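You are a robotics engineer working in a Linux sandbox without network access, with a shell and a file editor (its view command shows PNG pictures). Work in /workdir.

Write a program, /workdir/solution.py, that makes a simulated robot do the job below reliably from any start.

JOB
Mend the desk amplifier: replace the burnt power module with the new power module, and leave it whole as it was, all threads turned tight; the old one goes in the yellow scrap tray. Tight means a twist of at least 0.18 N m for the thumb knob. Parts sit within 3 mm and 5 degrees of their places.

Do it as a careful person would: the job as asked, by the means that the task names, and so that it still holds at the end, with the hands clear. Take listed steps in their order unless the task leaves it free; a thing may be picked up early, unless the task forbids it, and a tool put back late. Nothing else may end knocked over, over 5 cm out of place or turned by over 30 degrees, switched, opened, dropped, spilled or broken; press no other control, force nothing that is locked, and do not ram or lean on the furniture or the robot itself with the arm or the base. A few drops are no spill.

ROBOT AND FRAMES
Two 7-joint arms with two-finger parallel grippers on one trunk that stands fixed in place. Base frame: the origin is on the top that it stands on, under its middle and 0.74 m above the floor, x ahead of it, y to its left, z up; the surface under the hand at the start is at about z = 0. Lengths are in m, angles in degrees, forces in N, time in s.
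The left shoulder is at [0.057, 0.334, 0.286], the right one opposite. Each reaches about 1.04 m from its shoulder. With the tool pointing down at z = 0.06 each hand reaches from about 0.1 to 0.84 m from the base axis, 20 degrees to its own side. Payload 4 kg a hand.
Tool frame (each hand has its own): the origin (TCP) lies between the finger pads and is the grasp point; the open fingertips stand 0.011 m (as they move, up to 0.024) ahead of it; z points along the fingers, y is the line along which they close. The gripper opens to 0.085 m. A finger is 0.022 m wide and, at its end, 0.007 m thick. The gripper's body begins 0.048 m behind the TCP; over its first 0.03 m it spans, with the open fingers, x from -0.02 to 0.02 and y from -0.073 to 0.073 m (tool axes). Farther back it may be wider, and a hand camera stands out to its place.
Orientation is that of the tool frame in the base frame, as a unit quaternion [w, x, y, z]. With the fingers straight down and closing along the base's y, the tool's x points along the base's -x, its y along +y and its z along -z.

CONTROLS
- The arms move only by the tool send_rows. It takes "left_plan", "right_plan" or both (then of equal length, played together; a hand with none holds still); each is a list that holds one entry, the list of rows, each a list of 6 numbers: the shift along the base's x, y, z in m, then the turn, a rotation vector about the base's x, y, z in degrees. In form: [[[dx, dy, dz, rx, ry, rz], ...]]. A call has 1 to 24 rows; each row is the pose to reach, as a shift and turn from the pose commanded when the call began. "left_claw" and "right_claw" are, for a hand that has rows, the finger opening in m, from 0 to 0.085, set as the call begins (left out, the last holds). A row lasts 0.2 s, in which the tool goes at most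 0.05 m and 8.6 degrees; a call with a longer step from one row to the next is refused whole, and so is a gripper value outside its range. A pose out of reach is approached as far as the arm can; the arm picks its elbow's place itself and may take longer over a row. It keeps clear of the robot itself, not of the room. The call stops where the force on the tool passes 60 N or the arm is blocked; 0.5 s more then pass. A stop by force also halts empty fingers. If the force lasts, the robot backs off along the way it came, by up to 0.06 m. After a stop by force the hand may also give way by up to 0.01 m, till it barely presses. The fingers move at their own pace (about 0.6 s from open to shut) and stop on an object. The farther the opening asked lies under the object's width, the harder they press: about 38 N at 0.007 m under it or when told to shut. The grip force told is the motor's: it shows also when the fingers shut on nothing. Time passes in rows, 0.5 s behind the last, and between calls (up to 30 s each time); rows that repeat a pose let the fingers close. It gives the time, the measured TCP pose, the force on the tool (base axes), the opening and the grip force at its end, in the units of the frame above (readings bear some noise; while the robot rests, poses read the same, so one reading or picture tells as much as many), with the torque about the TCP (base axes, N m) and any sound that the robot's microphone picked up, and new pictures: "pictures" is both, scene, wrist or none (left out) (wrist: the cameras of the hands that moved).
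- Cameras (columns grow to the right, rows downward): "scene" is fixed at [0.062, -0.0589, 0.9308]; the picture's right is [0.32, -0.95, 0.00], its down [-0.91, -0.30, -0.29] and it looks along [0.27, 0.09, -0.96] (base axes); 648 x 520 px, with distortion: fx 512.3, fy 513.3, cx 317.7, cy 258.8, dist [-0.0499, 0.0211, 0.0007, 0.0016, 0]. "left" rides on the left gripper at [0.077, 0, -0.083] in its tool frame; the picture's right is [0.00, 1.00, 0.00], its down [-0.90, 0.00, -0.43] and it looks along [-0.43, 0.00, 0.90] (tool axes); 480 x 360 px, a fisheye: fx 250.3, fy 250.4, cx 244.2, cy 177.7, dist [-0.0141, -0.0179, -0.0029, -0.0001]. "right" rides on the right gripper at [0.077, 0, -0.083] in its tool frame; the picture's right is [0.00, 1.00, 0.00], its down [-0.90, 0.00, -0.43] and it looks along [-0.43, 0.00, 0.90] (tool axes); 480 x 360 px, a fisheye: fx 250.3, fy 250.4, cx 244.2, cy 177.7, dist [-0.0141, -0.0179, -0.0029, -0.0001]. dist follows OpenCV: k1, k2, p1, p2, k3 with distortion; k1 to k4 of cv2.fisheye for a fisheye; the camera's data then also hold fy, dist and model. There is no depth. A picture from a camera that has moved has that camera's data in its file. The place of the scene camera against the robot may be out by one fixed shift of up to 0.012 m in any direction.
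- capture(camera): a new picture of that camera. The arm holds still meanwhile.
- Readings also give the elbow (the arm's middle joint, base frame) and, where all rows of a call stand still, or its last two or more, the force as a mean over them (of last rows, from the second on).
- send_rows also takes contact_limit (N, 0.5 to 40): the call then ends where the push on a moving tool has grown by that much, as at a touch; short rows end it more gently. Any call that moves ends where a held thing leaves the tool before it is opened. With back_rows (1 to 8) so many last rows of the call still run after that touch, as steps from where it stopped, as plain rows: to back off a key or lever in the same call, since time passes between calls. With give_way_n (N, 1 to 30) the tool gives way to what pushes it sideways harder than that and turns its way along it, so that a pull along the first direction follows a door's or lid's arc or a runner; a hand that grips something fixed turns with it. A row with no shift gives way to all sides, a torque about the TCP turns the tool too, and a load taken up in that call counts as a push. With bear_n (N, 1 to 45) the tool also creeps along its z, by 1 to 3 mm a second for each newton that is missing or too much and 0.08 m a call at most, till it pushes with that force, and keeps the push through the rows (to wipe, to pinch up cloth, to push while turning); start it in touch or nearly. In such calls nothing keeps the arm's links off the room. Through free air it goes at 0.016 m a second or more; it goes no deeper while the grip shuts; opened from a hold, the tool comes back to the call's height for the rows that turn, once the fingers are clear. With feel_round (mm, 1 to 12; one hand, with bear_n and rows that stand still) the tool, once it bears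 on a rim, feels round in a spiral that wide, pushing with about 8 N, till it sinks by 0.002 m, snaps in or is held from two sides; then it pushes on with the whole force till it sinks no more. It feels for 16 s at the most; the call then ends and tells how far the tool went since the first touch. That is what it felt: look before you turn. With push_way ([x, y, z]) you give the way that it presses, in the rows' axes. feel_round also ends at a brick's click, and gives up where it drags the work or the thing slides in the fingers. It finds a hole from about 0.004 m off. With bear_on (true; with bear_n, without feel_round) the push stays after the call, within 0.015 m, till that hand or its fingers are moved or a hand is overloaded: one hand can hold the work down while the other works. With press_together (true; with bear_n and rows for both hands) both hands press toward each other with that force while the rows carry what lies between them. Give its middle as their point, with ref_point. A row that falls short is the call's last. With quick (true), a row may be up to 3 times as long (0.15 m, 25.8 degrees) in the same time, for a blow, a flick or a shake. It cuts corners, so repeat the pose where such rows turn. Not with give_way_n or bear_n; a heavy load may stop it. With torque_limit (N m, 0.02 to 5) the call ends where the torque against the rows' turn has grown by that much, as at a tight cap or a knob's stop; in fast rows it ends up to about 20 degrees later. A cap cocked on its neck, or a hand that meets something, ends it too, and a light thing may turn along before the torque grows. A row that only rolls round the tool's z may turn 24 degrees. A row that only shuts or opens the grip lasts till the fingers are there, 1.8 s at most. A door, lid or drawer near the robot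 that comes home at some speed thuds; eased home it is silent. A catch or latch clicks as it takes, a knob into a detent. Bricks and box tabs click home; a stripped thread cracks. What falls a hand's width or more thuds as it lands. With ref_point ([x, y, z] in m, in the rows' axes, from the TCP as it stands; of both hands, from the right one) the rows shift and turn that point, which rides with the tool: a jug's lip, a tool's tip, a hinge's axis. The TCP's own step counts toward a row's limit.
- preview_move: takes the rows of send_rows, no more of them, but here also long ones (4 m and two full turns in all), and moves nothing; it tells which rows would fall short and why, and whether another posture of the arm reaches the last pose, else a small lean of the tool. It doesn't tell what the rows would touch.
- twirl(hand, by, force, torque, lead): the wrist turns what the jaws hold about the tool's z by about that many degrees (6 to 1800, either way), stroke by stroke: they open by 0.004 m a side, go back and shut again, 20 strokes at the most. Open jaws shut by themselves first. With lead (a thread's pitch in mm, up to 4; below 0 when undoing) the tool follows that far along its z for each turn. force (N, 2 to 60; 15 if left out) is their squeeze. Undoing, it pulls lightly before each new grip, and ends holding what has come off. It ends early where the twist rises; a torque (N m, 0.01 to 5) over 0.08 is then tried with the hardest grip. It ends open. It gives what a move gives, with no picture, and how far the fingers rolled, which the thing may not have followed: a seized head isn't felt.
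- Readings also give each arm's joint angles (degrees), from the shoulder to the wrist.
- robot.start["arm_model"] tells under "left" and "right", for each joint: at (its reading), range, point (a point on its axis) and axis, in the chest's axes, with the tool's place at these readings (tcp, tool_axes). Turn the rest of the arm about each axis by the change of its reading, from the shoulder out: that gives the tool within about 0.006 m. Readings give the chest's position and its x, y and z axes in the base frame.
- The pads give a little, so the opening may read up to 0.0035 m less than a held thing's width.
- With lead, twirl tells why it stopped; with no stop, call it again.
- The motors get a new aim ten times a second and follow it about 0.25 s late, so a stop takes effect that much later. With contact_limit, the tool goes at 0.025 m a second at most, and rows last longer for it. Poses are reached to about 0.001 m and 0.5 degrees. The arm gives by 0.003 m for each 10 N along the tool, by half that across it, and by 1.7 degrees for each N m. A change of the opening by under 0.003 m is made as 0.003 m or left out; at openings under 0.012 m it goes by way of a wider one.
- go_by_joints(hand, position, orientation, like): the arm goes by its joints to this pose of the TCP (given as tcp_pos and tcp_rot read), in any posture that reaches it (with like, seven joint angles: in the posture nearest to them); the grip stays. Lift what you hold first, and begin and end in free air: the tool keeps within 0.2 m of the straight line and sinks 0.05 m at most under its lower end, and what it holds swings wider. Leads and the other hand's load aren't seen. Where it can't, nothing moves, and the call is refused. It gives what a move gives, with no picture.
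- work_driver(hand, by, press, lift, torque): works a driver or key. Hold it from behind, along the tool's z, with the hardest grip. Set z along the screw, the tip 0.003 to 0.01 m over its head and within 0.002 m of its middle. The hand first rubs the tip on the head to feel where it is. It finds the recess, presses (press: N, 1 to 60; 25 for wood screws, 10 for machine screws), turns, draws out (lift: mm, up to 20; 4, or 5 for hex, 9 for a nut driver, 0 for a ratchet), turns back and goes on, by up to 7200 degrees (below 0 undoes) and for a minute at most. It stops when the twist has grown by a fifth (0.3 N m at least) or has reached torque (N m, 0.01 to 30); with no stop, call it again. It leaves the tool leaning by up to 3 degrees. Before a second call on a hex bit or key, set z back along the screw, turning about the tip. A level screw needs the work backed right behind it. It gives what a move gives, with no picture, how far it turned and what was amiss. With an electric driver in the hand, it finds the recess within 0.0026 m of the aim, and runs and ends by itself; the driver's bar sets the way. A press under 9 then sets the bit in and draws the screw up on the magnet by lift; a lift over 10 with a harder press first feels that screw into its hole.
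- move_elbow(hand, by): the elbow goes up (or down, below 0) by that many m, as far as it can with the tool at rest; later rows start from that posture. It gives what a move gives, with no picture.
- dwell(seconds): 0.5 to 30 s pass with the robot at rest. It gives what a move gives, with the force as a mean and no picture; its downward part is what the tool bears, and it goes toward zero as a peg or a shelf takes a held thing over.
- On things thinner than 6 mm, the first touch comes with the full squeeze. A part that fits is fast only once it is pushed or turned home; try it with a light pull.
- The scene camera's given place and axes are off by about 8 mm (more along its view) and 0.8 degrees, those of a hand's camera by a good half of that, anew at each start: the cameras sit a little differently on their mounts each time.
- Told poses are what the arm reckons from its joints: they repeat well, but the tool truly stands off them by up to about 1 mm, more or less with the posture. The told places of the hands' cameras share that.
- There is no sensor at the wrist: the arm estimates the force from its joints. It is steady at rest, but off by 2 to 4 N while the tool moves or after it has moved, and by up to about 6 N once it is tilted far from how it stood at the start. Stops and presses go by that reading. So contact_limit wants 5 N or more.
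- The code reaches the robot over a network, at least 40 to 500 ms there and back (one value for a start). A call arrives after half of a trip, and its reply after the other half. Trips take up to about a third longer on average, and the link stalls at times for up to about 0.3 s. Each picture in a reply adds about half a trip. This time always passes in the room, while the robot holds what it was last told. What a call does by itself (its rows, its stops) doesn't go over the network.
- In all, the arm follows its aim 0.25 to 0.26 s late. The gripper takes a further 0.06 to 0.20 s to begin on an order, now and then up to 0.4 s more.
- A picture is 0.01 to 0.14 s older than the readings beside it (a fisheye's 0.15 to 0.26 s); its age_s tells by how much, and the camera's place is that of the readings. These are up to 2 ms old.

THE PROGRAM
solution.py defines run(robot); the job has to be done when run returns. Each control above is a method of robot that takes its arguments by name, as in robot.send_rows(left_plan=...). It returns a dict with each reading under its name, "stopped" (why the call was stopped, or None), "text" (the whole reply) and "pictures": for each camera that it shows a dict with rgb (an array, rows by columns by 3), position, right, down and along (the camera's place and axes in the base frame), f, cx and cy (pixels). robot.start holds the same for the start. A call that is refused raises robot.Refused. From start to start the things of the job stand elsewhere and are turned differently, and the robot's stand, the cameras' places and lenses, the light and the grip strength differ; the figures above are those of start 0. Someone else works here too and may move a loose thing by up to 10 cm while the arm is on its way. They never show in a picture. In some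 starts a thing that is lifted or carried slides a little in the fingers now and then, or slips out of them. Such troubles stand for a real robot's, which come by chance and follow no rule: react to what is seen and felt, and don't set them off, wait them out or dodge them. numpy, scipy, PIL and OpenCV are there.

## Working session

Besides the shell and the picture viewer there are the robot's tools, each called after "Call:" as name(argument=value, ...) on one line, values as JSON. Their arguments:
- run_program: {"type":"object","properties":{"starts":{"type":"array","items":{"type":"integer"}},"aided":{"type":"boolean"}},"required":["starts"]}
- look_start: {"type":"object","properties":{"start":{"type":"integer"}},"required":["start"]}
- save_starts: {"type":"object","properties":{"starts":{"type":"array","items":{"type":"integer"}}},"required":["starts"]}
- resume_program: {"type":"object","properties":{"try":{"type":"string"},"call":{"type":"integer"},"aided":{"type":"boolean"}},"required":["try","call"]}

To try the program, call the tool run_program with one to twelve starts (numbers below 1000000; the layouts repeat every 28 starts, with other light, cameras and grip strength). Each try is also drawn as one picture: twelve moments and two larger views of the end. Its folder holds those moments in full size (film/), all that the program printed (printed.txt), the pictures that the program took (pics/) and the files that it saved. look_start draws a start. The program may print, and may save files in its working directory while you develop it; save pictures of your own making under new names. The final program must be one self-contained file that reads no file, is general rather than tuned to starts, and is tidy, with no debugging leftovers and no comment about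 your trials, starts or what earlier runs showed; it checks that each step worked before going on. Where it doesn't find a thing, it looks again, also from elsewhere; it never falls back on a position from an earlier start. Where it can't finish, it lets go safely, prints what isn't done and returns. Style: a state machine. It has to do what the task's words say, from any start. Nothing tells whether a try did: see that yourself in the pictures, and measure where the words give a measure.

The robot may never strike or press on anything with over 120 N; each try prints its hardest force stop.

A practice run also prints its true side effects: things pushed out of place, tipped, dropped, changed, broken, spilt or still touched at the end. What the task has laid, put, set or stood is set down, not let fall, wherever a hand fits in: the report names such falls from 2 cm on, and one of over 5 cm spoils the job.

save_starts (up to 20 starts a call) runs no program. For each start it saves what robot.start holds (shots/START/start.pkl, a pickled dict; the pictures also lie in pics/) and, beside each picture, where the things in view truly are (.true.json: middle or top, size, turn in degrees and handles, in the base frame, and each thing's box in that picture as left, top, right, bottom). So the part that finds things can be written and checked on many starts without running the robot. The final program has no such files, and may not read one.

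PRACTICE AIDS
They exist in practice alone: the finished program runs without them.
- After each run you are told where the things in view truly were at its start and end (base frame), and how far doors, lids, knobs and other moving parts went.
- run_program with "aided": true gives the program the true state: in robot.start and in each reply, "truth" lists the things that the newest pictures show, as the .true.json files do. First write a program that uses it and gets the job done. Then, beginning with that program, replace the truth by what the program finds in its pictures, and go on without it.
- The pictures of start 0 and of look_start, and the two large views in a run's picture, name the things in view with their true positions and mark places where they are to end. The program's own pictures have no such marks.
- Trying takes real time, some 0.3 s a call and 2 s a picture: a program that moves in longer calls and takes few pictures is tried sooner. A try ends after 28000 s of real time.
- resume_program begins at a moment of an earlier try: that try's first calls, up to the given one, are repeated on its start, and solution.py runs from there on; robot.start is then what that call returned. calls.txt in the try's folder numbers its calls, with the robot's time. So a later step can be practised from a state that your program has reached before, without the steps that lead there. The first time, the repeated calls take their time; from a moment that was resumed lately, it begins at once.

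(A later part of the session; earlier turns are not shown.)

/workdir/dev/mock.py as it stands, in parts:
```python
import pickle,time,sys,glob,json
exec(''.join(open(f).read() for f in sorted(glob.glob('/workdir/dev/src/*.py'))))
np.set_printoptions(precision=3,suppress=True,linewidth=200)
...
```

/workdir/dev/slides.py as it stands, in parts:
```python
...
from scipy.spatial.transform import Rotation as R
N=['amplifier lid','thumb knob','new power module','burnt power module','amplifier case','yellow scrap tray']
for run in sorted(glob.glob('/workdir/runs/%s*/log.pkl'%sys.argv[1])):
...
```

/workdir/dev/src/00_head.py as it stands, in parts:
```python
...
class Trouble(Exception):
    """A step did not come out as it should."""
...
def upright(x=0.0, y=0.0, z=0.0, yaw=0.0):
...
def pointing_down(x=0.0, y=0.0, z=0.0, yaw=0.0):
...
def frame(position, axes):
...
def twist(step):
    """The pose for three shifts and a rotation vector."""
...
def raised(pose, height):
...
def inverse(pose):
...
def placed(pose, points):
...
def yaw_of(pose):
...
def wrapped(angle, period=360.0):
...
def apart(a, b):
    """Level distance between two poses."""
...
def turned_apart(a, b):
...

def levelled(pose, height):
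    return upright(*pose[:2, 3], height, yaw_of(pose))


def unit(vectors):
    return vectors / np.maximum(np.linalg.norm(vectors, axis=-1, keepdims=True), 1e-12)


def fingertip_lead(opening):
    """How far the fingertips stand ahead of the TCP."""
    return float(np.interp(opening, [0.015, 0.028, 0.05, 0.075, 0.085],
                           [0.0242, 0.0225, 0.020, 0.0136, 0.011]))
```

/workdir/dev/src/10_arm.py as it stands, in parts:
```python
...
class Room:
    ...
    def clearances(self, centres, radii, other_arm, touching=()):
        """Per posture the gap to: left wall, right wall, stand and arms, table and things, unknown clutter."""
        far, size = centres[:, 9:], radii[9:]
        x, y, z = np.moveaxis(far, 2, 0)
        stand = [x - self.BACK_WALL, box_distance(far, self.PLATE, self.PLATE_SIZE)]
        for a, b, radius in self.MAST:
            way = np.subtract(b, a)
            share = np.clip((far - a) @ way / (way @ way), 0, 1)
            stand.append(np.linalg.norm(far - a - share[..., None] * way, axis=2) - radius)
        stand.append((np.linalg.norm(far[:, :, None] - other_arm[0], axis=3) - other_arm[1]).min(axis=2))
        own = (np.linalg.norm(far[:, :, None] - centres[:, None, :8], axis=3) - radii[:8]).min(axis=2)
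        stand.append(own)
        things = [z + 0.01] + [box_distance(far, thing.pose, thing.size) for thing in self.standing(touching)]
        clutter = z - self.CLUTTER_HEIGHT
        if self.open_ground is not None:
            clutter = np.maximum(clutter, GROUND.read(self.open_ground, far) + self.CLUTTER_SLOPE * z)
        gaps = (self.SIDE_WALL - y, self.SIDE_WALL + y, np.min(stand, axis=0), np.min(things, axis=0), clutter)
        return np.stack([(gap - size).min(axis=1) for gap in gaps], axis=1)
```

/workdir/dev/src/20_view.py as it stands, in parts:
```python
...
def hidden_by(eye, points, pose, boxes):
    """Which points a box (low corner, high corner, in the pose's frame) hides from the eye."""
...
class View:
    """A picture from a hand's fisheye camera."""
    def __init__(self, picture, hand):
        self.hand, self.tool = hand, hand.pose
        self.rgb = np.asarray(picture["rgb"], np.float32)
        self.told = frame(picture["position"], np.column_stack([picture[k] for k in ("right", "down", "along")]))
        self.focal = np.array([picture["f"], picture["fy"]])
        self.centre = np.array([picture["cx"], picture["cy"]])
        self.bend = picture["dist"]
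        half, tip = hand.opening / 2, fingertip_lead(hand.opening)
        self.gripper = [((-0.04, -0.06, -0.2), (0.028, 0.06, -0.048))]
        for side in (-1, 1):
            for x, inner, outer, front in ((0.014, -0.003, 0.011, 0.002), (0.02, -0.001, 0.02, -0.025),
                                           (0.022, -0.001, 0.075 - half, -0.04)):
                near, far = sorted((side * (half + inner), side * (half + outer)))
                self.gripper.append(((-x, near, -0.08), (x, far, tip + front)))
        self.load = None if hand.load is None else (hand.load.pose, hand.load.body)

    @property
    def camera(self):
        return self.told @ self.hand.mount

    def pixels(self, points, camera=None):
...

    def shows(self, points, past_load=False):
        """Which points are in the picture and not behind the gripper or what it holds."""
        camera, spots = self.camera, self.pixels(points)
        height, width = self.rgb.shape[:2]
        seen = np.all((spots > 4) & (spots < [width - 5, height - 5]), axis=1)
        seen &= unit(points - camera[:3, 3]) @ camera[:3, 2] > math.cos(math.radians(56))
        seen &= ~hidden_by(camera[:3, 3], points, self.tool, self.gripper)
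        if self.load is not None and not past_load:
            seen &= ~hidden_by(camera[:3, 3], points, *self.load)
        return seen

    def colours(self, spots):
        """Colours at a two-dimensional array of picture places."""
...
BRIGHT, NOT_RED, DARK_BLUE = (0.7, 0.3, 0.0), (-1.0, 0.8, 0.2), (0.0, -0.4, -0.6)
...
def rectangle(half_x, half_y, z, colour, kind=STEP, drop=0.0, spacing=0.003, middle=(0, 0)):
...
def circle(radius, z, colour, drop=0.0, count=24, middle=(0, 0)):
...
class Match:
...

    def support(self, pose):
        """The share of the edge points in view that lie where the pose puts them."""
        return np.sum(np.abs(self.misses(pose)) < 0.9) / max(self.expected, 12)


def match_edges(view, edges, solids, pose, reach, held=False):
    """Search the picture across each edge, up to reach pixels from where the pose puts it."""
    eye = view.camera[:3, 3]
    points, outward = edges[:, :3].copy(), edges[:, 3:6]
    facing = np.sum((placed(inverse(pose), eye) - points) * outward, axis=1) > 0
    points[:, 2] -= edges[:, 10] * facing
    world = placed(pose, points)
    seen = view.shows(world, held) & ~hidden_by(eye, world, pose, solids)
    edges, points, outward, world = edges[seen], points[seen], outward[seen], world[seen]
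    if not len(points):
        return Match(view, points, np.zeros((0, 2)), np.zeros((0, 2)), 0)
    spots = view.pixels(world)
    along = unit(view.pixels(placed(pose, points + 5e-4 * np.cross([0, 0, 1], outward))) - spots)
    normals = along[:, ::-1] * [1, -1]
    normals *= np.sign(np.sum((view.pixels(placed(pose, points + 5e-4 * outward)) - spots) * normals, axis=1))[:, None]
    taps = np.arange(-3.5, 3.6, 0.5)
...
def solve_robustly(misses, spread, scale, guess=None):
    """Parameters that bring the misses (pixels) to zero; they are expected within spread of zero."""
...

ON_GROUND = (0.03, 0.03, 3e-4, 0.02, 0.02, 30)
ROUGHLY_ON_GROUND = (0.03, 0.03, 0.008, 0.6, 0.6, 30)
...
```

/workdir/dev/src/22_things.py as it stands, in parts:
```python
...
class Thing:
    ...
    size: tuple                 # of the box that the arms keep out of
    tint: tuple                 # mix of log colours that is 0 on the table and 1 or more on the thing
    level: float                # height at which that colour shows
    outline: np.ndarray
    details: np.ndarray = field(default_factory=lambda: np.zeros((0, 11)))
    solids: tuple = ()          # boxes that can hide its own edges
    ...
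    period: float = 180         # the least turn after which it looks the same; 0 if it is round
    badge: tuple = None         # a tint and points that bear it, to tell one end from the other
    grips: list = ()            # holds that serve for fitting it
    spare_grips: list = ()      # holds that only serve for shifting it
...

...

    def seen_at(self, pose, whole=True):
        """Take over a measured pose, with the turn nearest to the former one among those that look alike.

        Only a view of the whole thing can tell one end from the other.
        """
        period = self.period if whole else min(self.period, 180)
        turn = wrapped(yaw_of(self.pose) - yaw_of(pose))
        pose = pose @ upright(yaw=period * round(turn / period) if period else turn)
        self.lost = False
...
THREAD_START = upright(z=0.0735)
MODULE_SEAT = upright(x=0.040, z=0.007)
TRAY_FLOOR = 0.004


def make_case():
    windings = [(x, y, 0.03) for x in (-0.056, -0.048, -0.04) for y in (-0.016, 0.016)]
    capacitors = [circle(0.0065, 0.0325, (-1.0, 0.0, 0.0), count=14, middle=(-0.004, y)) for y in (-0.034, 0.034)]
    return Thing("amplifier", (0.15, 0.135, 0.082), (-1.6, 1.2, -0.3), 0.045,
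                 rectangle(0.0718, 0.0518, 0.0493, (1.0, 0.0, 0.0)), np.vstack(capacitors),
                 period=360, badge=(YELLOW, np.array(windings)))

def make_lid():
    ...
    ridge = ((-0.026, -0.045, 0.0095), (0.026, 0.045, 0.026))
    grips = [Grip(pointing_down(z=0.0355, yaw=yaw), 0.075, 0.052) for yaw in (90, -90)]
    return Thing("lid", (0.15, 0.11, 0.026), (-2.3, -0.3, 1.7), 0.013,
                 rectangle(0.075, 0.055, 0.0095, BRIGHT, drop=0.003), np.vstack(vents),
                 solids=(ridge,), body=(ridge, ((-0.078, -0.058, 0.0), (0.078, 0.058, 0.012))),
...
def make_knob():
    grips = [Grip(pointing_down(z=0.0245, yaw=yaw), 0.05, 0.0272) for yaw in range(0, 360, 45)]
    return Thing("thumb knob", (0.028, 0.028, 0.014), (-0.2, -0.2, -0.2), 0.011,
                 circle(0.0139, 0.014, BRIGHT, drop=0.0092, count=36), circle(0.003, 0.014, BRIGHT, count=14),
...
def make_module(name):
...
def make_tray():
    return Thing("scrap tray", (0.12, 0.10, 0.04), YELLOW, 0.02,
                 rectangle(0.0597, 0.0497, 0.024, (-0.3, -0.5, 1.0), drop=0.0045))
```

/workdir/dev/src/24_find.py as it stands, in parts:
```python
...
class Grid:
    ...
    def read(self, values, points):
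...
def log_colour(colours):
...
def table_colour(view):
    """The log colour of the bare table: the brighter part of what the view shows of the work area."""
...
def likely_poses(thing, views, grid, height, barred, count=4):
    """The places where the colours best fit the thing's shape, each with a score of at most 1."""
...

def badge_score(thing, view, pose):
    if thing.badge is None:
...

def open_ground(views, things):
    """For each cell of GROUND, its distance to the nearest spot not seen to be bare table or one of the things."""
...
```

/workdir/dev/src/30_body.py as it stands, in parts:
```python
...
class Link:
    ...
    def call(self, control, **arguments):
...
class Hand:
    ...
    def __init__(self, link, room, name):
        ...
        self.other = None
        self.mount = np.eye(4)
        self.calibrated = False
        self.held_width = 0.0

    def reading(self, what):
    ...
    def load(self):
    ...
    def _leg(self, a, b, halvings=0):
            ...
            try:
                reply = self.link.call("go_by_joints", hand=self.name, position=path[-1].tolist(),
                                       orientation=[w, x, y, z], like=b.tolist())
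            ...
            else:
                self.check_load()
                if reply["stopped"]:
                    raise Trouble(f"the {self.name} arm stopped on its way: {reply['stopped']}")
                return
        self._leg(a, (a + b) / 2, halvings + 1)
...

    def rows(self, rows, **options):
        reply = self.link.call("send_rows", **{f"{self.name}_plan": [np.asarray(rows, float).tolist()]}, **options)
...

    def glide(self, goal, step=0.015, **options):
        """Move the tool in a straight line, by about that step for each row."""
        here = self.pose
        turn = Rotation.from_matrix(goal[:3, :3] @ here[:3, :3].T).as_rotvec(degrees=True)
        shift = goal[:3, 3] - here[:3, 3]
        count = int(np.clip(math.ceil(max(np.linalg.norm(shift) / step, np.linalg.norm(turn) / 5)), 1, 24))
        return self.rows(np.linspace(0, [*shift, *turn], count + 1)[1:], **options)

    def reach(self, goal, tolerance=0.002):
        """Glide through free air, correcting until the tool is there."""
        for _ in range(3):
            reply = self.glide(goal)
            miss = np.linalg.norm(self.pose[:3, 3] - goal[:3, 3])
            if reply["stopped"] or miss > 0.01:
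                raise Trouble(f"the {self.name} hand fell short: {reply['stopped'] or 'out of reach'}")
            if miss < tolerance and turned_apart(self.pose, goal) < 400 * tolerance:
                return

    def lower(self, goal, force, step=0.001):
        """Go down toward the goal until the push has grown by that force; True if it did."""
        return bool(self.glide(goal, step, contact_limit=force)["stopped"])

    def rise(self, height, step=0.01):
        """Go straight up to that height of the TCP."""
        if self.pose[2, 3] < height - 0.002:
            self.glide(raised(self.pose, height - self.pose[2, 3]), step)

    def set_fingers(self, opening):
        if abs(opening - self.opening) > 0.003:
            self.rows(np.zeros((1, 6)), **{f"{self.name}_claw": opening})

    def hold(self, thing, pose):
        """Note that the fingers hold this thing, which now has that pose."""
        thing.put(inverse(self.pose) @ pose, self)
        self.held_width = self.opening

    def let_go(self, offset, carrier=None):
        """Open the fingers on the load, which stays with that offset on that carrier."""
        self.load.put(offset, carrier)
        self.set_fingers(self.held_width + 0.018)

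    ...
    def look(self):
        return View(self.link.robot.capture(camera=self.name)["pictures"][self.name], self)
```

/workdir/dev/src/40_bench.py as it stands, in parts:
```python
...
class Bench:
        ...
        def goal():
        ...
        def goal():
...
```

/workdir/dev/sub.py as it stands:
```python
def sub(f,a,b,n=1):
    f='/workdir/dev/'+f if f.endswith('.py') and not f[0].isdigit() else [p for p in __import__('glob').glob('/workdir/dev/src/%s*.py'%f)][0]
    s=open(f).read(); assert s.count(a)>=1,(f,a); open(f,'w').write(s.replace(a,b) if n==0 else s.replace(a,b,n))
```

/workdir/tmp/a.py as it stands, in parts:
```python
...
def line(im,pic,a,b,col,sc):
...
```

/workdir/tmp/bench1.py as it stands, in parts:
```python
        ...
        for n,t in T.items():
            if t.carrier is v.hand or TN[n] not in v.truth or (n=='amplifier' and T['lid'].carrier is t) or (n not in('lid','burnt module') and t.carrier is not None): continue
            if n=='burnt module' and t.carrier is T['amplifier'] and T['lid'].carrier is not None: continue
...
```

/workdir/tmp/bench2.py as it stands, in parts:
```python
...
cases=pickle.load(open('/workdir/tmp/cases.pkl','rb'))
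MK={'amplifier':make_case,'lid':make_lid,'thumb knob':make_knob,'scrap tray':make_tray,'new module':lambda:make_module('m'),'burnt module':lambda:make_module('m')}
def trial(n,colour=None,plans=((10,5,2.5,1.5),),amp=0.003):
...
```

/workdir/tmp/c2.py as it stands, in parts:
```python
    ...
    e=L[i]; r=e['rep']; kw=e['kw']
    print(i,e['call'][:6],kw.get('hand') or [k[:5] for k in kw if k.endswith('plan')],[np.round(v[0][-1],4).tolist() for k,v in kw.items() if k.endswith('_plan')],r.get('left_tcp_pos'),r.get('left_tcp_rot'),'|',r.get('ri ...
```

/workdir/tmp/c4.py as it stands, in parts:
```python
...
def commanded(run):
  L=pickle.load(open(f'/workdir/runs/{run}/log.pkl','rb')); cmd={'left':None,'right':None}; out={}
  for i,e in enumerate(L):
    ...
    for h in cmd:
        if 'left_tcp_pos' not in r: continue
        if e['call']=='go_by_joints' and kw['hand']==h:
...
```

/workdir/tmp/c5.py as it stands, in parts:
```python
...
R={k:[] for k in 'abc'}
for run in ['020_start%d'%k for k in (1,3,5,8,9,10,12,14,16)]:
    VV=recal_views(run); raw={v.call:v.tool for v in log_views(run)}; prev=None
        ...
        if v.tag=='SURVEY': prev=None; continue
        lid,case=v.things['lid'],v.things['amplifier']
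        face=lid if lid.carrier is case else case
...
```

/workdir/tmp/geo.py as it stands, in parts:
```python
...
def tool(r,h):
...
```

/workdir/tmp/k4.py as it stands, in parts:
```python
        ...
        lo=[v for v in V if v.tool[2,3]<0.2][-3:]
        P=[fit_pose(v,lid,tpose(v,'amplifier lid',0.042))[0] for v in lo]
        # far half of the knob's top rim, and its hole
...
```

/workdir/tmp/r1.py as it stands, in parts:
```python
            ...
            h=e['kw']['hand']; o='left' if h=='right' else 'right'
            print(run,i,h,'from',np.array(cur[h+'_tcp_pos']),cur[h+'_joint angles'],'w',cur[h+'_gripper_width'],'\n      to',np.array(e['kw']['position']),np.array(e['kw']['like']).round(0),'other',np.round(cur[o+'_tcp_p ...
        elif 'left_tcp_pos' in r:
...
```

```bash
cd /workdir && cp -r dev/src tmp/src_020 && python3 - <<'E'
exec(open('/workdir/dev/sub.py').read())
# ---- head
sub('00','''def levelled(pose, height):
    return upright(*pose[:2, 3], height, yaw_of(pose))
''','''def levelled(pose, height):
    return upright(*pose[:2, 3], height, yaw_of(pose))


def slid_to(pose, target):
    """The pose shifted and turned to the target as if on a level surface: its height and tilt stay."""
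    return levelled(target, 0.0) @ inverse(levelled(pose, 0.0)) @ pose


def tilt_of(pose):
    return math.degrees(math.acos(np.clip(pose[2, 2], -1, 1)))
''')
sub('10','''        stand.append((np.linalg.norm(far[:, :, None] - other_arm[0], axis=3) - other_arm[1]).min(axis=2))''',
'''        stand.append((np.linalg.norm(far[:, :, None] - other_arm[0], axis=3) - other_arm[1]).min(axis=2) - 0.008)''')
# ---- view
sub('20','''        self.told = frame(picture["position"], np.column_stack([picture[k] for k in ("right", "down", "along")]))
''','')
sub('20','''        self.load = None if hand.load is None else (hand.load.pose, hand.load.body)
''','''        self.load = hand.load
        self.load_pose = None if hand.load is None else hand.load.pose
''')
sub('20','return self.told @ self.hand.mount','return self.tool @ self.hand.lens')
sub('20','''    def shows(self, points, past_load=False):
        """Which points are in the picture and not behind the gripper or what it holds."""''','''    def shows(self, points, owner=None):
        """Which points are in the picture, and not behind the gripper or a load other than their owner."""''')
sub('20','''        if self.load is not None and not past_load:
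            seen &= ~hidden_by(camera[:3, 3], points, *self.load)''','''        if self.load not in (None, owner):
            seen &= ~hidden_by(camera[:3, 3], points, self.load_pose, self.load.body)''')
sub('20','''    def support(self, pose):
        """The share of the edge points in view that lie where the pose puts them."""
        return np.sum(np.abs(self.misses(pose)) < 0.9) / max(self.expected, 12)

''','''
def support_of(misses, matches):
    """The share of the edge points in view that lie where they should."""
    return np.sum(np.abs(misses) < 0.9) / max(sum(match.expected for match in matches), 12)

''')
sub('20','def match_edges(view, edges, solids, pose, reach, held=False):','def match_edges(view, thing, edges, pose, reach):')
sub('20','seen = view.shows(world, held) & ~hidden_by(eye, world, pose, solids)','seen = view.shows(world, thing) & ~hidden_by(eye, world, pose, thing.solids)')
s=open('/workdir/dev/src/20_view.py').read()
s=s[:s.index('ON_GROUND = (')]+'''ON_GROUND = (0.03, 0.03, 1e-5, 1e-3, 1e-3, 30)
ROUGHLY_ON_GROUND = (0.03, 0.03, 0.008, 0.6, 0.6, 30)
ANYHOW = (0.02, 0.02, 0.02, 10, 10, 30)


def fit_pose(views, thing, pose, spread, reaches=(10, 5, 2.5, 1.5), pivot=None, step=(0,) * 6):
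    """Refine a thing's pose on its edges; gives the pose and the share of edges that bear it out.

    The spread tells how freely it may shift along and turn about the pivot's axes; the search begins a step away.
    """
    pivot = levelled(pose, pose[2, 3]) if pivot is None else pivot
    rest = inverse(pivot) @ pose

    def moved(by):
        return pivot @ twist(by) @ rest

    def misses(by):
        trial = moved(by)
        return np.concatenate([match.misses(trial) for match in matches])

    step = np.array(step, float)
    for reach in reaches:
        edges = thing.outline if reach > 3 else thing.edges
        matches = [match_edges(view, thing, edges, moved(step), reach) for view in views]
        step = solve_robustly(misses, spread, 0.4 * reach, step)
    return moved(step), support_of(misses(step), matches)


def fit_lens(thing, stations):
    """How the camera truly sits on the hand, and the share of edges that bear it out.

    Each station is a rough pose of the thing, and views of it between which the hand only turned about its axis.
    """
    lens = stations[0][1][0].hand.lens
    spread = [0.006] * 3 + [0.6] * 3 + [0.02, 0.02, 5e-4, 0.2, 0.2, 10] * len(stations)
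    numbers, matches = [], []
    for number, (pose, views) in enumerate(stations):
        for view in views:
            own = fit_pose([view], thing, pose, ROUGHLY_ON_GROUND, (14, 8, 4, 2.5))[0]
            numbers.append(number)
            matches.append(match_edges(view, thing, thing.edges, own, 1.5))

    def misses(values):
        trial = lens @ twist(values[:6])
        poses = [pose @ twist(step) for (pose, _), step in zip(stations, values[6:].reshape(-1, 6))]
        return np.concatenate([match.misses(poses[number], match.view.tool @ trial)
                               for number, match in zip(numbers, matches)])

    values = None
    for scale in (6, 1.5, 0.7):
        values = solve_robustly(misses, spread, scale, values)
    return lens @ twist(values[:6]), support_of(misses(values), matches)


'''
open('/workdir/dev/src/20_view.py','w').write(s)
# ---- things
sub('22','''    badge: tuple = None         # a tint and points that bear it, to tell one end from the other
''','')
sub('22','''    def seen_at(self, pose, whole=True):
        """Take over a measured pose, with the turn nearest to the former one among those that look alike.

        Only a view of the whole thing can tell one end from the other.
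        """
        period = self.period if whole else min(self.period, 180)
        turn = wrapped(yaw_of(self.pose) - yaw_of(pose))
        pose = pose @ upright(yaw=period * round(turn / period) if period else turn)''','''    def seen_at(self, pose):
        """Take over a measured pose, with the turn nearest to the former one among those that look alike."""
        turn = wrapped(yaw_of(self.pose) - yaw_of(pose))
        pose = pose @ upright(yaw=self.period * round(turn / self.period) if self.period else turn)''')
sub('22','''MODULE_SEAT = upright(x=0.040, z=0.007)
''','''MODULE_SEAT = upright(x=0.040, z=0.007)
WINDINGS = np.array([(x, y, 0.03) for x in (-0.056, -0.048, -0.04) for y in (-0.016, 0.016)])
''')
sub('22','''    windings = [(x, y, 0.03) for x in (-0.056, -0.048, -0.04) for y in (-0.016, 0.016)]
''','')
sub('22','''np.vstack(capacitors),
                 period=360, badge=(YELLOW, np.array(windings)))''','np.vstack(capacitors))')
sub('22','pointing_down(z=0.0355, yaw=yaw)','pointing_down(z=0.0325, yaw=yaw)')
sub('22','rectangle(0.075, 0.055, 0.0095, BRIGHT, drop=0.003)','rectangle(0.075, 0.055, 0.0095, (1.0, 0.0, -0.85), drop=0.003)')
# ---- find
s=open('/workdir/dev/src/24_find.py').read()
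a=s.index('def badge_score'); b=s.index('def open_ground')
s=s[:a]+'''def share_tinted(view, points, tint):
    """The share of the points that are in view and have that tint."""
    logs = log_colour(view.colours(view.pixels(points)[None])[0]) - table_colour(view)
    return float(np.mean(np.clip(logs @ tint, 0, 1) * view.shows(points)))


def share_shown(view, thing, pose):
    return view.shows(placed(pose, thing.edges[:, :3])).mean()


def fit_near(thing, view, guess, turns=(0,)):
    """The best fit near the guess, tried with these turns; height and tilt stay as they are."""
    spread = ON_GROUND if view.hand.calibrated else ROUGHLY_ON_GROUND
    fits = [fit_pose([view], thing, guess @ upright(yaw=turn), spread) for turn in turns]
    pose, support = max(fits, key=lambda fit: fit[1] - 2e-4 * turned_apart(fit[0], guess))
    return slid_to(guess, pose), support


def turns_to_try(thing):
    """Colour alone gives the turn of a small thing only roughly, and not which end is which."""
    return [turn + half for turn in (0, -20, 20, 90) for half in (0, 180)] if thing.period == 360 else [0]


def find(thing, views, grid, height, barred):
    """The pose at which these views show the thing standing at that height, and the share of edges for it."""
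    best, best_merit = (None, 0.0), 0.0
    for guess, score in likely_poses(thing, views, grid, height, barred):
        shares = [share_shown(view, thing, guess) for view in views]
        for index in np.argsort(shares)[::-1][:4]:
            if shares[index] > 0.45:
                pose, support = fit_near(thing, views[index], guess, turns_to_try(thing))
                merit = score + support * math.sqrt(shares[index])
                if apart(pose, guess) < 0.025 and support > 0.55 and merit > best_merit:
                    best, best_merit = (pose, support), merit
    return best


IN_FINGERS = (3e-4, 2e-4, 0.004, 0.3, 2.0, 0.3)
PADS = upright(z=0.017)


def fit_load(view, thing, gripped):
    """The offset in the tool of a thing that was gripped with that offset and may since have slid and tipped."""
    fits = [fit_pose([view], thing, view.tool @ gripped, IN_FINGERS, (3, 2, 1.5), view.tool @ PADS,
                     (0, 0, slide, 0, 0, 0)) for slide in np.arange(-0.002, 0.0125, 0.002)]
    pose, support = max(fits, key=lambda fit: fit[1] - 10 * np.linalg.norm(fit[0][:3, 3] - thing.pose[:3, 3]))
    return inverse(view.tool) @ pose, support


'''+s[b:]
open('/workdir/dev/src/24_find.py','w').write(s)

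# ---- body
sub('30','''        self.mount = np.eye(4)
        self.calibrated = False
        self.held_width = 0.0
''','''        self.aim = self.pose            # the pose last commanded, from which rows count
        self.lens = None                # the camera's pose in the tool frame
        self.calibrated = False
        self.gripped, self.held_width = None, 0.0       # the load's offset and width when the fingers closed
''')
sub('30','''            else:
                self.check_load()
                if reply["stopped"]:
                    raise Trouble(f"the {self.name} arm stopped on its way: {reply['stopped']}")''','''            else:
                self.aim = self.pose if reply["stopped"] else tools[-1]
                self.check_load()
                if reply["stopped"]:
                    raise Trouble(f"the {self.name} arm stopped on its way: {reply['stopped']}")''')
s=open('/workdir/dev/src/30_body.py').read()
s=s[:s.index('    def rows(self')]+'''    def glide(self, goal, step=0.015, **options):
        """Move the tool in a straight line, by about that step for each row; gives why it stopped short, if it did."""
        start = self.aim
        turn = Rotation.from_matrix(goal[:3, :3] @ start[:3, :3].T).as_rotvec(degrees=True)
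        shift = goal[:3, 3] - start[:3, 3]
        count = int(np.clip(math.ceil(max(np.linalg.norm(shift) / step, np.linalg.norm(turn) / 5)), 1, 24))
        rows = np.linspace(0, [*shift, *turn], count + 1)[1:]
        stopped = self.link.call("send_rows", **{f"{self.name}_plan": [rows.tolist()]}, **options)["stopped"]
        share = np.clip((self.pose - start)[:3, 3] @ shift / max(shift @ shift, 1e-12), 0, 1) if stopped else 1.0
        self.aim = frame(start[:3, 3] + share * shift, twist([0, 0, 0, *share * turn])[:3, :3] @ start[:3, :3])
        self.check_load()
        return stopped

    def reach(self, goal):
        """Glide through free air, and make sure that the tool gets there."""
        for _ in range(3):
            stopped = self.glide(goal)
            miss = np.linalg.norm(self.pose[:3, 3] - goal[:3, 3])
            if not stopped and miss < 0.0018 and turned_apart(self.pose, goal) < 1:
                return
            self.aim = self.pose
            if stopped or miss > 0.01:
                raise Trouble(f"the {self.name} hand fell short: {stopped or 'out of reach'}")

    def lower(self, goal, force, step=0.0012):
        """Go down toward the goal until the push has grown by that force; True if the tool met something."""
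        if self.glide(goal, step, contact_limit=force):
            return True
        short = self.pose[2, 3] - goal[2, 3]
        if short > 0.002:
            self.glide(raised(goal, short))
        return short > 0.002

    def rise(self, height, step=0.01):
        """Go straight up to that height of the TCP."""
        if self.aim[2, 3] < height - 0.002:
            self.glide(raised(self.aim, height - self.aim[2, 3]), step)

    def set_fingers(self, opening):
        if abs(opening - self.opening) > 0.003:
            self.glide(self.aim, **{f"{self.name}_claw": opening})

    def take(self, thing, grip, pose):
        """Close the fingers on a thing that has this pose; they draw it to the middle between them."""
        self.set_fingers(grip.width - 0.012)
        if abs(self.opening - grip.width) > 0.003:
            self.set_fingers(grip.opening)
            raise Trouble(f"the fingers did not close on the {thing.name} as they should")
        x, _, z = placed(inverse(self.pose), (pose @ grip.pose)[:3, 3])
        self.gripped, self.held_width = upright(x=x, z=z) @ inverse(grip.pose), self.opening
        thing.put(self.gripped, self)

    def let_go(self, offset, carrier=None):
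        """Open the fingers on the load, which stays with that offset on that carrier."""
        self.load.put(offset, carrier)
        self.set_fingers(self.held_width + 0.018)

    def check_load(self):
        thing = self.load
        slipped = "left the tool" in (self.link.reply["stopped"] or "") or self.opening < self.held_width - 0.005
        if thing is not None and slipped:
            thing.put(levelled(thing.pose, 0.0))
            thing.lost = True
            raise Trouble(f"the {thing.name} slipped out of the fingers")

    def twirl(self, end, most, **options):
        """Twirl for up to so many degrees; gives how far it went, and whether it stopped for the reason given."""
        rolled, stopped = 0.0, None
        while rolled < most and not stopped:
            reply = self.link.call("twirl", hand=self.name, **options)
            self.aim = self.pose
            rolled += abs(reply["fingers rolled"])
            stopped = reply["stopped"] or not reply["fingers rolled"] and "no progress"
        return rolled, end in (stopped or "")

    def look(self):
        """Take a picture, and note from it how the load sits in the fingers."""
        picture = self.link.robot.capture(camera=self.name)["pictures"][self.name]
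        if self.lens is None:
            axes = Rotation.from_matrix(np.column_stack([picture[key] for key in ("right", "down", "along")]))
            self.lens = inverse(self.pose) @ frame(picture["position"], axes.as_matrix())
        view = View(picture, self)
        if self.load is not None:
            offset, support = fit_load(view, self.load, self.gripped)
            if support > 0.4:
                self.load.put(offset, self)
                view.load_pose = self.load.pose
        return view


'''
open('/workdir/dev/src/30_body.py','w').write(s)
E
cat > dev/vis.py <<'E'
# dev helpers: load sources and logged views
import pickle,glob,os,sys
def load_src(*names):
    fs=sorted(glob.glob('/workdir/dev/src/*.py'))
    return ''.join(open(f).read() for f in fs if not names or os.path.basename(f)[:2] in names)
exec(load_src('00','10','20','22','24'))
np.set_printoptions(precision=4,suppress=True,linewidth=200)
class Stub:
    def __init__(s,name): s.name=name; s.lens=None; s.load=None; s.calibrated=False
def tpose(v,name,z=0):
    t=v.truth[TN.get(name,name)]; return upright(t['centre'][0],t['centre'][1],z,t['yaw'])
def desc(p): return '(%.4f %.4f %.4f) yaw %.2f tilt %.2f'%(*p[:3,3],yaw_of(p),tilt_of(p))
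def draw(v,thing,pose,S=3,reach=2.5,im=None):
    if im is None: im=cv2.resize(bgr(v),None,fx=S,fy=S,interpolation=cv2.INTER_CUBIC)
    m=match_edges(v,thing,thing.edges,pose,reach); r=m.misses(pose)
    c=lambda a:tuple(int(round(x)) for x in (a+0.5)*S-0.5)
    for p in v.pixels(placed(pose,thing.edges[:,:3])): cv2.circle(im,c(p),0,(255,0,255),-1)
    for p,q,e in zip(v.pixels(placed(pose,m.points)),m.spots,r):
        cv2.circle(im,c(p),1,(0,255,0) if abs(e)<0.9 else (0,0,255),-1)
        if abs(e)>=0.9: cv2.line(im,c(p),c(q),(0,255,255),1)
    return im
def crop(im,v,point,S=3,half=60):
    x,y=((v.pixels(np.array([point]))[0]+0.5)*S).astype(int); h=half*S
    im=cv2.copyMakeBorder(im,2*h,2*h,2*h,2*h,0); x=int(np.clip(x,-h,480*S+h)); y=int(np.clip(y,-h,360*S+h)); return im[y+h:y+3*h,x+h:x+3*h].copy()
def ortho(v,pose,z,hx,hy,res=0.0002,grid=0.01,gain=1):
    xs=np.arange(-hx,hx,res); ys=np.arange(hy,-hy,-res); X,Y=np.meshgrid(xs,ys)
    P=placed(pose,np.stack([X,Y,0*X+z],-1).reshape(-1,3))
    im=(v.colours(v.pixels(P).reshape(*X.shape,2))[...,::-1]*gain).clip(0,255).astype(np.uint8).copy()
    for g in np.arange(-0.2,0.2001,grid):
        for h in np.arange(-0.2,0.2001,grid):
            cv2.circle(im,(int(round((g+hx)/res)),int(round((hy-h)/res))),2 if abs(g)<1e-6 or abs(h)<1e-6 else 1,(0,255,255),-1)
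    return im
def sheet(ims,cols,out='/workdir/tmp/m1.png'):
    H=max(i.shape[0] for i in ims); W=max(i.shape[1] for i in ims)
    ims=[cv2.copyMakeBorder(i,0,H-i.shape[0],0,W-i.shape[1],0) for i in ims]
    while len(ims)%cols: ims.append(np.zeros_like(ims[0]))
    cv2.imwrite(out,np.vstack([np.hstack(ims[i:i+cols]) for i in range(0,len(ims),cols)]))
def all_things(): return {t.name:t for t in (make_case(),make_lid(),make_knob(),make_tray(),make_module('burnt module'),make_module('new module'))}
def tool_of(r,h):
    w,x,y,z=r[h+'_tcp_rot']; return frame(r[h+'_tcp_pos'],Rotation.from_quat([x,y,z,w]).as_matrix())
def log_views(run,recal=None):
    """views of a log; with recal the cameras are calibrated afresh from the survey views"""
    L=pickle.load(open(f'/workdir/runs/{run}/log.pkl','rb')); out=[]; cur=None; truth={}; told={}
    if recal is None: recal=int(run[:3])<=20
    for i,e in enumerate(L):
        r=e['rep']
        if 'left_tcp_pos' in r: cur=r
        truth={**truth,**{t['name']:t for t in r.get('truth') or []}}
        if e['call']=='capture' and e['kw']['camera'] in HANDS and e.get('job'):
            h=e['kw']['camera']; st=Stub(h); st.pose=tool_of(cur,h); st.opening=cur[h+'_gripper_width']
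            p=dict(r['pictures'][h]); p['rgb']=cv2.imdecode(p['png'],1)
            told.setdefault(h,inverse(st.pose)@frame(p['position'],Rotation.from_matrix(np.column_stack([p[k] for k in ('right','down','along')])).as_matrix()))
            job=e['job']; st.lens,st.calibrated=job['hands'][h][:2]; T=all_things()
            st.gripped=job['hands'][h][3] if len(job['hands'][h])>3 else None
            for n,(off,car,lost) in job['things'].items():
                T[n].put(off,st if car in HANDS else T.get(car))
                if car==h: st.load=T[n]
            v=View(p,st); v.things=T; v.job=job; v.tag=e['tag']; v.truth=truth; v.op=st.opening; v.call=i; v.run=run; v.told=told[h]; out.append(v)
    if recal:
        lid=make_lid()
        for h in HANDS:
            V=[v for v in out if v.hand.name==h]; S=[v for v in V if v.tag=='SURVEY']
            hi=[v for v in S if v.tool[2,3]>0.2][-4:]; lo=[v for v in S if v.tool[2,3]<0.2][-3:]; g=tpose(lo[0],'lid',0.042); m=told[h]
            for stations in ([(g,hi)],[(g,hi),(g,lo)],[(g,hi),(g,lo)]):
                for v in V: v.hand.lens=m
                m,s=fit_lens(lid,stations)
            for v in V: v.hand.lens=m; v.hand.calibrated=True; v.cal=s
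    return out
def bgr(v): return v.rgb[...,::-1].clip(0,255).astype(np.uint8).copy()
TN={'amplifier': 'amplifier case', 'lid': 'amplifier lid', 'thumb knob': 'thumb knob', 'new module': 'new power module', 'burnt module': 'burnt power module', 'scrap tray': 'yellow scrap tray'}
def d6(m): return np.r_[m[:3,3]*1e3,Rotation.from_matrix(m[:3,:3]).as_rotvec(degrees=True)]
R20=['020_start%d'%k for k in (1,3,5,6,8,9,10,11,12,14,16,21)]
E
cat > tmp/d1.py <<'E'
exec(open('/workdir/dev/vis.py').read())
np.set_printoptions(precision=1)
for run in R20:
    VV=log_views(run)
    for h in HANDS:
        V=[v for v in VV if v.hand.name==h]; lo=[v for v in V if v.tag=='SURVEY' and v.tool[2,3]<0.2][-3:]
        g=tpose(lo[0],'lid',0.042); P=[fit_near(make_lid(),v,g) for v in lo]
        print(run,h,'s%.2f'%V[0].cal,d6(inverse(V[0].told)@V[0].hand.lens),[((p-g)[:2,3]*1e3,round(float(s),2)) for p,s in P])
E
python3 tmp/d1.py | sed 's/array//g'
```

```text
020_start1 left s0.99 [ 1.9  2.1 -1.3 -0.   0.2  0.2] [(([-0.2, -0.7]), 0.98), (([-0. , -0.6]), 1.0), (([ 0.1, -0.7]), 1.0)]
020_start1 right s0.99 [ 0.1 -3.  -4.4 -0.6  0.5  0.4] [(([ 0.3, -0.6]), 0.99), (([ 0.3, -0.7]), 0.99), (([ 0.2, -0.5]), 0.97)]
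020_start3 left s0.99 [-1.4 -1.4 -4.2 -0.5  0.3  0.1] [(([-0.3,  0.3]), 1.0), (([-0.2,  0.2]), 0.99), (([0. , 0.2]), 1.0)]
020_start3 right s0.98 [  0.3  -2.8 -10.4  -0.2  -0.3  -0.4] [(([0.1, 0.8]), 1.0), (([0.3, 0.8]), 0.99), (([0.3, 0.5]), 1.0)]
020_start5 left s0.99 [-1.9 -0.2  3.2 -0.3 -0.  -0.1] [(([-0.1,  0.1]), 1.0), (([-0.1, -0.1]), 0.98), (([0.1, 0. ]), 1.0)]
020_start5 right s0.98 [-1.5 -1.5  1.7  0.1  0.1  0.2] [(([ 0.1, -0.5]), 1.0), (([ 0.1, -0.3]), 0.99), (([ 0.3, -0.3]), 0.99)]
020_start6 left s0.99 [-2.1 -1.2 -1.   0.1  0.3  0.3] [(([ 2.3, -1. ]), 0.99), (([ 2.5, -0.9]), 1.0), (([ 2.4, -0.9]), 0.99)]
020_start6 right s0.98 [-4.2 -0.7  5.1 -0.2  0.4  0.2] [(([ 1. , -0.1]), 0.99), (([ 1.1, -0.1]), 0.98), (([1.2, 0. ]), 1.0)]
020_start8 left s0.97 [ 0.1 -2.4  3.7 -0.3  0.3 -0. ] [(([-0.1,  0.3]), 1.0), (([-0. ,  0.3]), 0.94), (([0.2, 0.4]), 0.98)]
020_start8 right s0.98 [-0.4 -2.7 -2.8 -0.4  0.2  0.1] [(([0.1, 0.4]), 1.0), (([0.3, 0.3]), 1.0), (([0.2, 0.1]), 0.98)]
020_start9 left s0.99 [-0.4  3.   8.2 -0.1  0.6 -0.6] [(([ 0.8, -1.7]), 1.0), (([ 0.7, -1.8]), 0.97), (([ 0.9, -1.9]), 1.0)]
020_start9 right s0.99 [ 5.4 -1.4 -2.9 -0.6 -0.4  0.3] [(([-0.3,  0.1]), 1.0), (([-0.1, -0.2]), 1.0), (([-0.1, -0.2]), 0.99)]
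020_start10 left s0.97 [ 3.5 -3.6  7.5 -0.3  0.5  0.3] [(([-1.1, -0.8]), 0.96), (([-1. , -0.9]), 0.98), (([-0.9, -0.9]), 0.99)]
020_start10 right s0.98 [ 4.4 -0.3 -2.3 -0.1  0.  -0.1] [(([-0.1,  0.3]), 1.0), (([-0. ,  0.4]), 0.99), (([0.1, 0.4]), 0.99)]
020_start11 left s0.98 [ 6.5  0.  -1.7 -0.4  0.3 -0. ] [(([ 0.5, -0.4]), 1.0), (([ 0.6, -0.1]), 0.97), (([ 0.6, -0.2]), 0.98)]
020_start11 right s0.97 [ 0.9 -3.1  2.3 -0.4 -0.4 -0.1] [(([-0.2,  0.5]), 0.99), (([-0.3,  0.5]), 0.98), (([-0.1,  0.8]), 0.99)]
020_start12 left s0.98 [ 1.2 -0.8  6.  -0.2  0.2  0.1] [(([-0.3, -0.1]), 0.98), (([-0.3, -0.3]), 0.98), (([-0. , -0.2]), 1.0)]
020_start12 right s0.99 [-1.1  0.4  4.9 -0.2 -0.5 -0.1] [(([ 0.3, -0. ]), 0.99), (([0.4, 0.2]), 1.0), (([0.7, 0.2]), 1.0)]
020_start14 left s0.99 [  2.    1.5 -16.8  -0.5   0.2   0.1] [(([-0.6, -0. ]), 0.99), (([-0.5,  0. ]), 0.95), (([-0.4, -0. ]), 0.99)]
020_start14 right s0.94 [ 3.9  2.5  0.1 -0.6 -0.5 -0. ] [(([-0.5,  0.8]), 1.0), (([-0.4,  0.6]), 0.99), (([-0.3,  0.7]), 1.0)]
020_start16 left s0.98 [-1.6  2.1  7.4  0.   0.4  0.3] [(([-0.7,  0. ]), 0.97), (([-0.6,  0.1]), 1.0), (([-0.6,  0.1]), 1.0)]
020_start16 right s0.99 [-2.1  2.4 15.3 -0.3  0.4  0.3] [(([ 0.2, -0.6]), 1.0), (([ 0.3, -0.6]), 1.0), (([ 0.1, -0.5]), 0.97)]
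020_start21 left s0.98 [ 1.5  4.2  1.7  0.   0.6 -0.3] [(([-0.4,  0.2]), 0.98), (([-0.2,  0. ]), 0.98), (([-0.1,  0.3]), 1.0)]
020_start21 right s0.98 [-4.   2.6 -1.1  0.3  0.2  0.1] [(([-0.1, -0.5]), 0.99), (([ 0.3, -0.5]), 0.97), (([ 0., -1.]), 1.0)]
```

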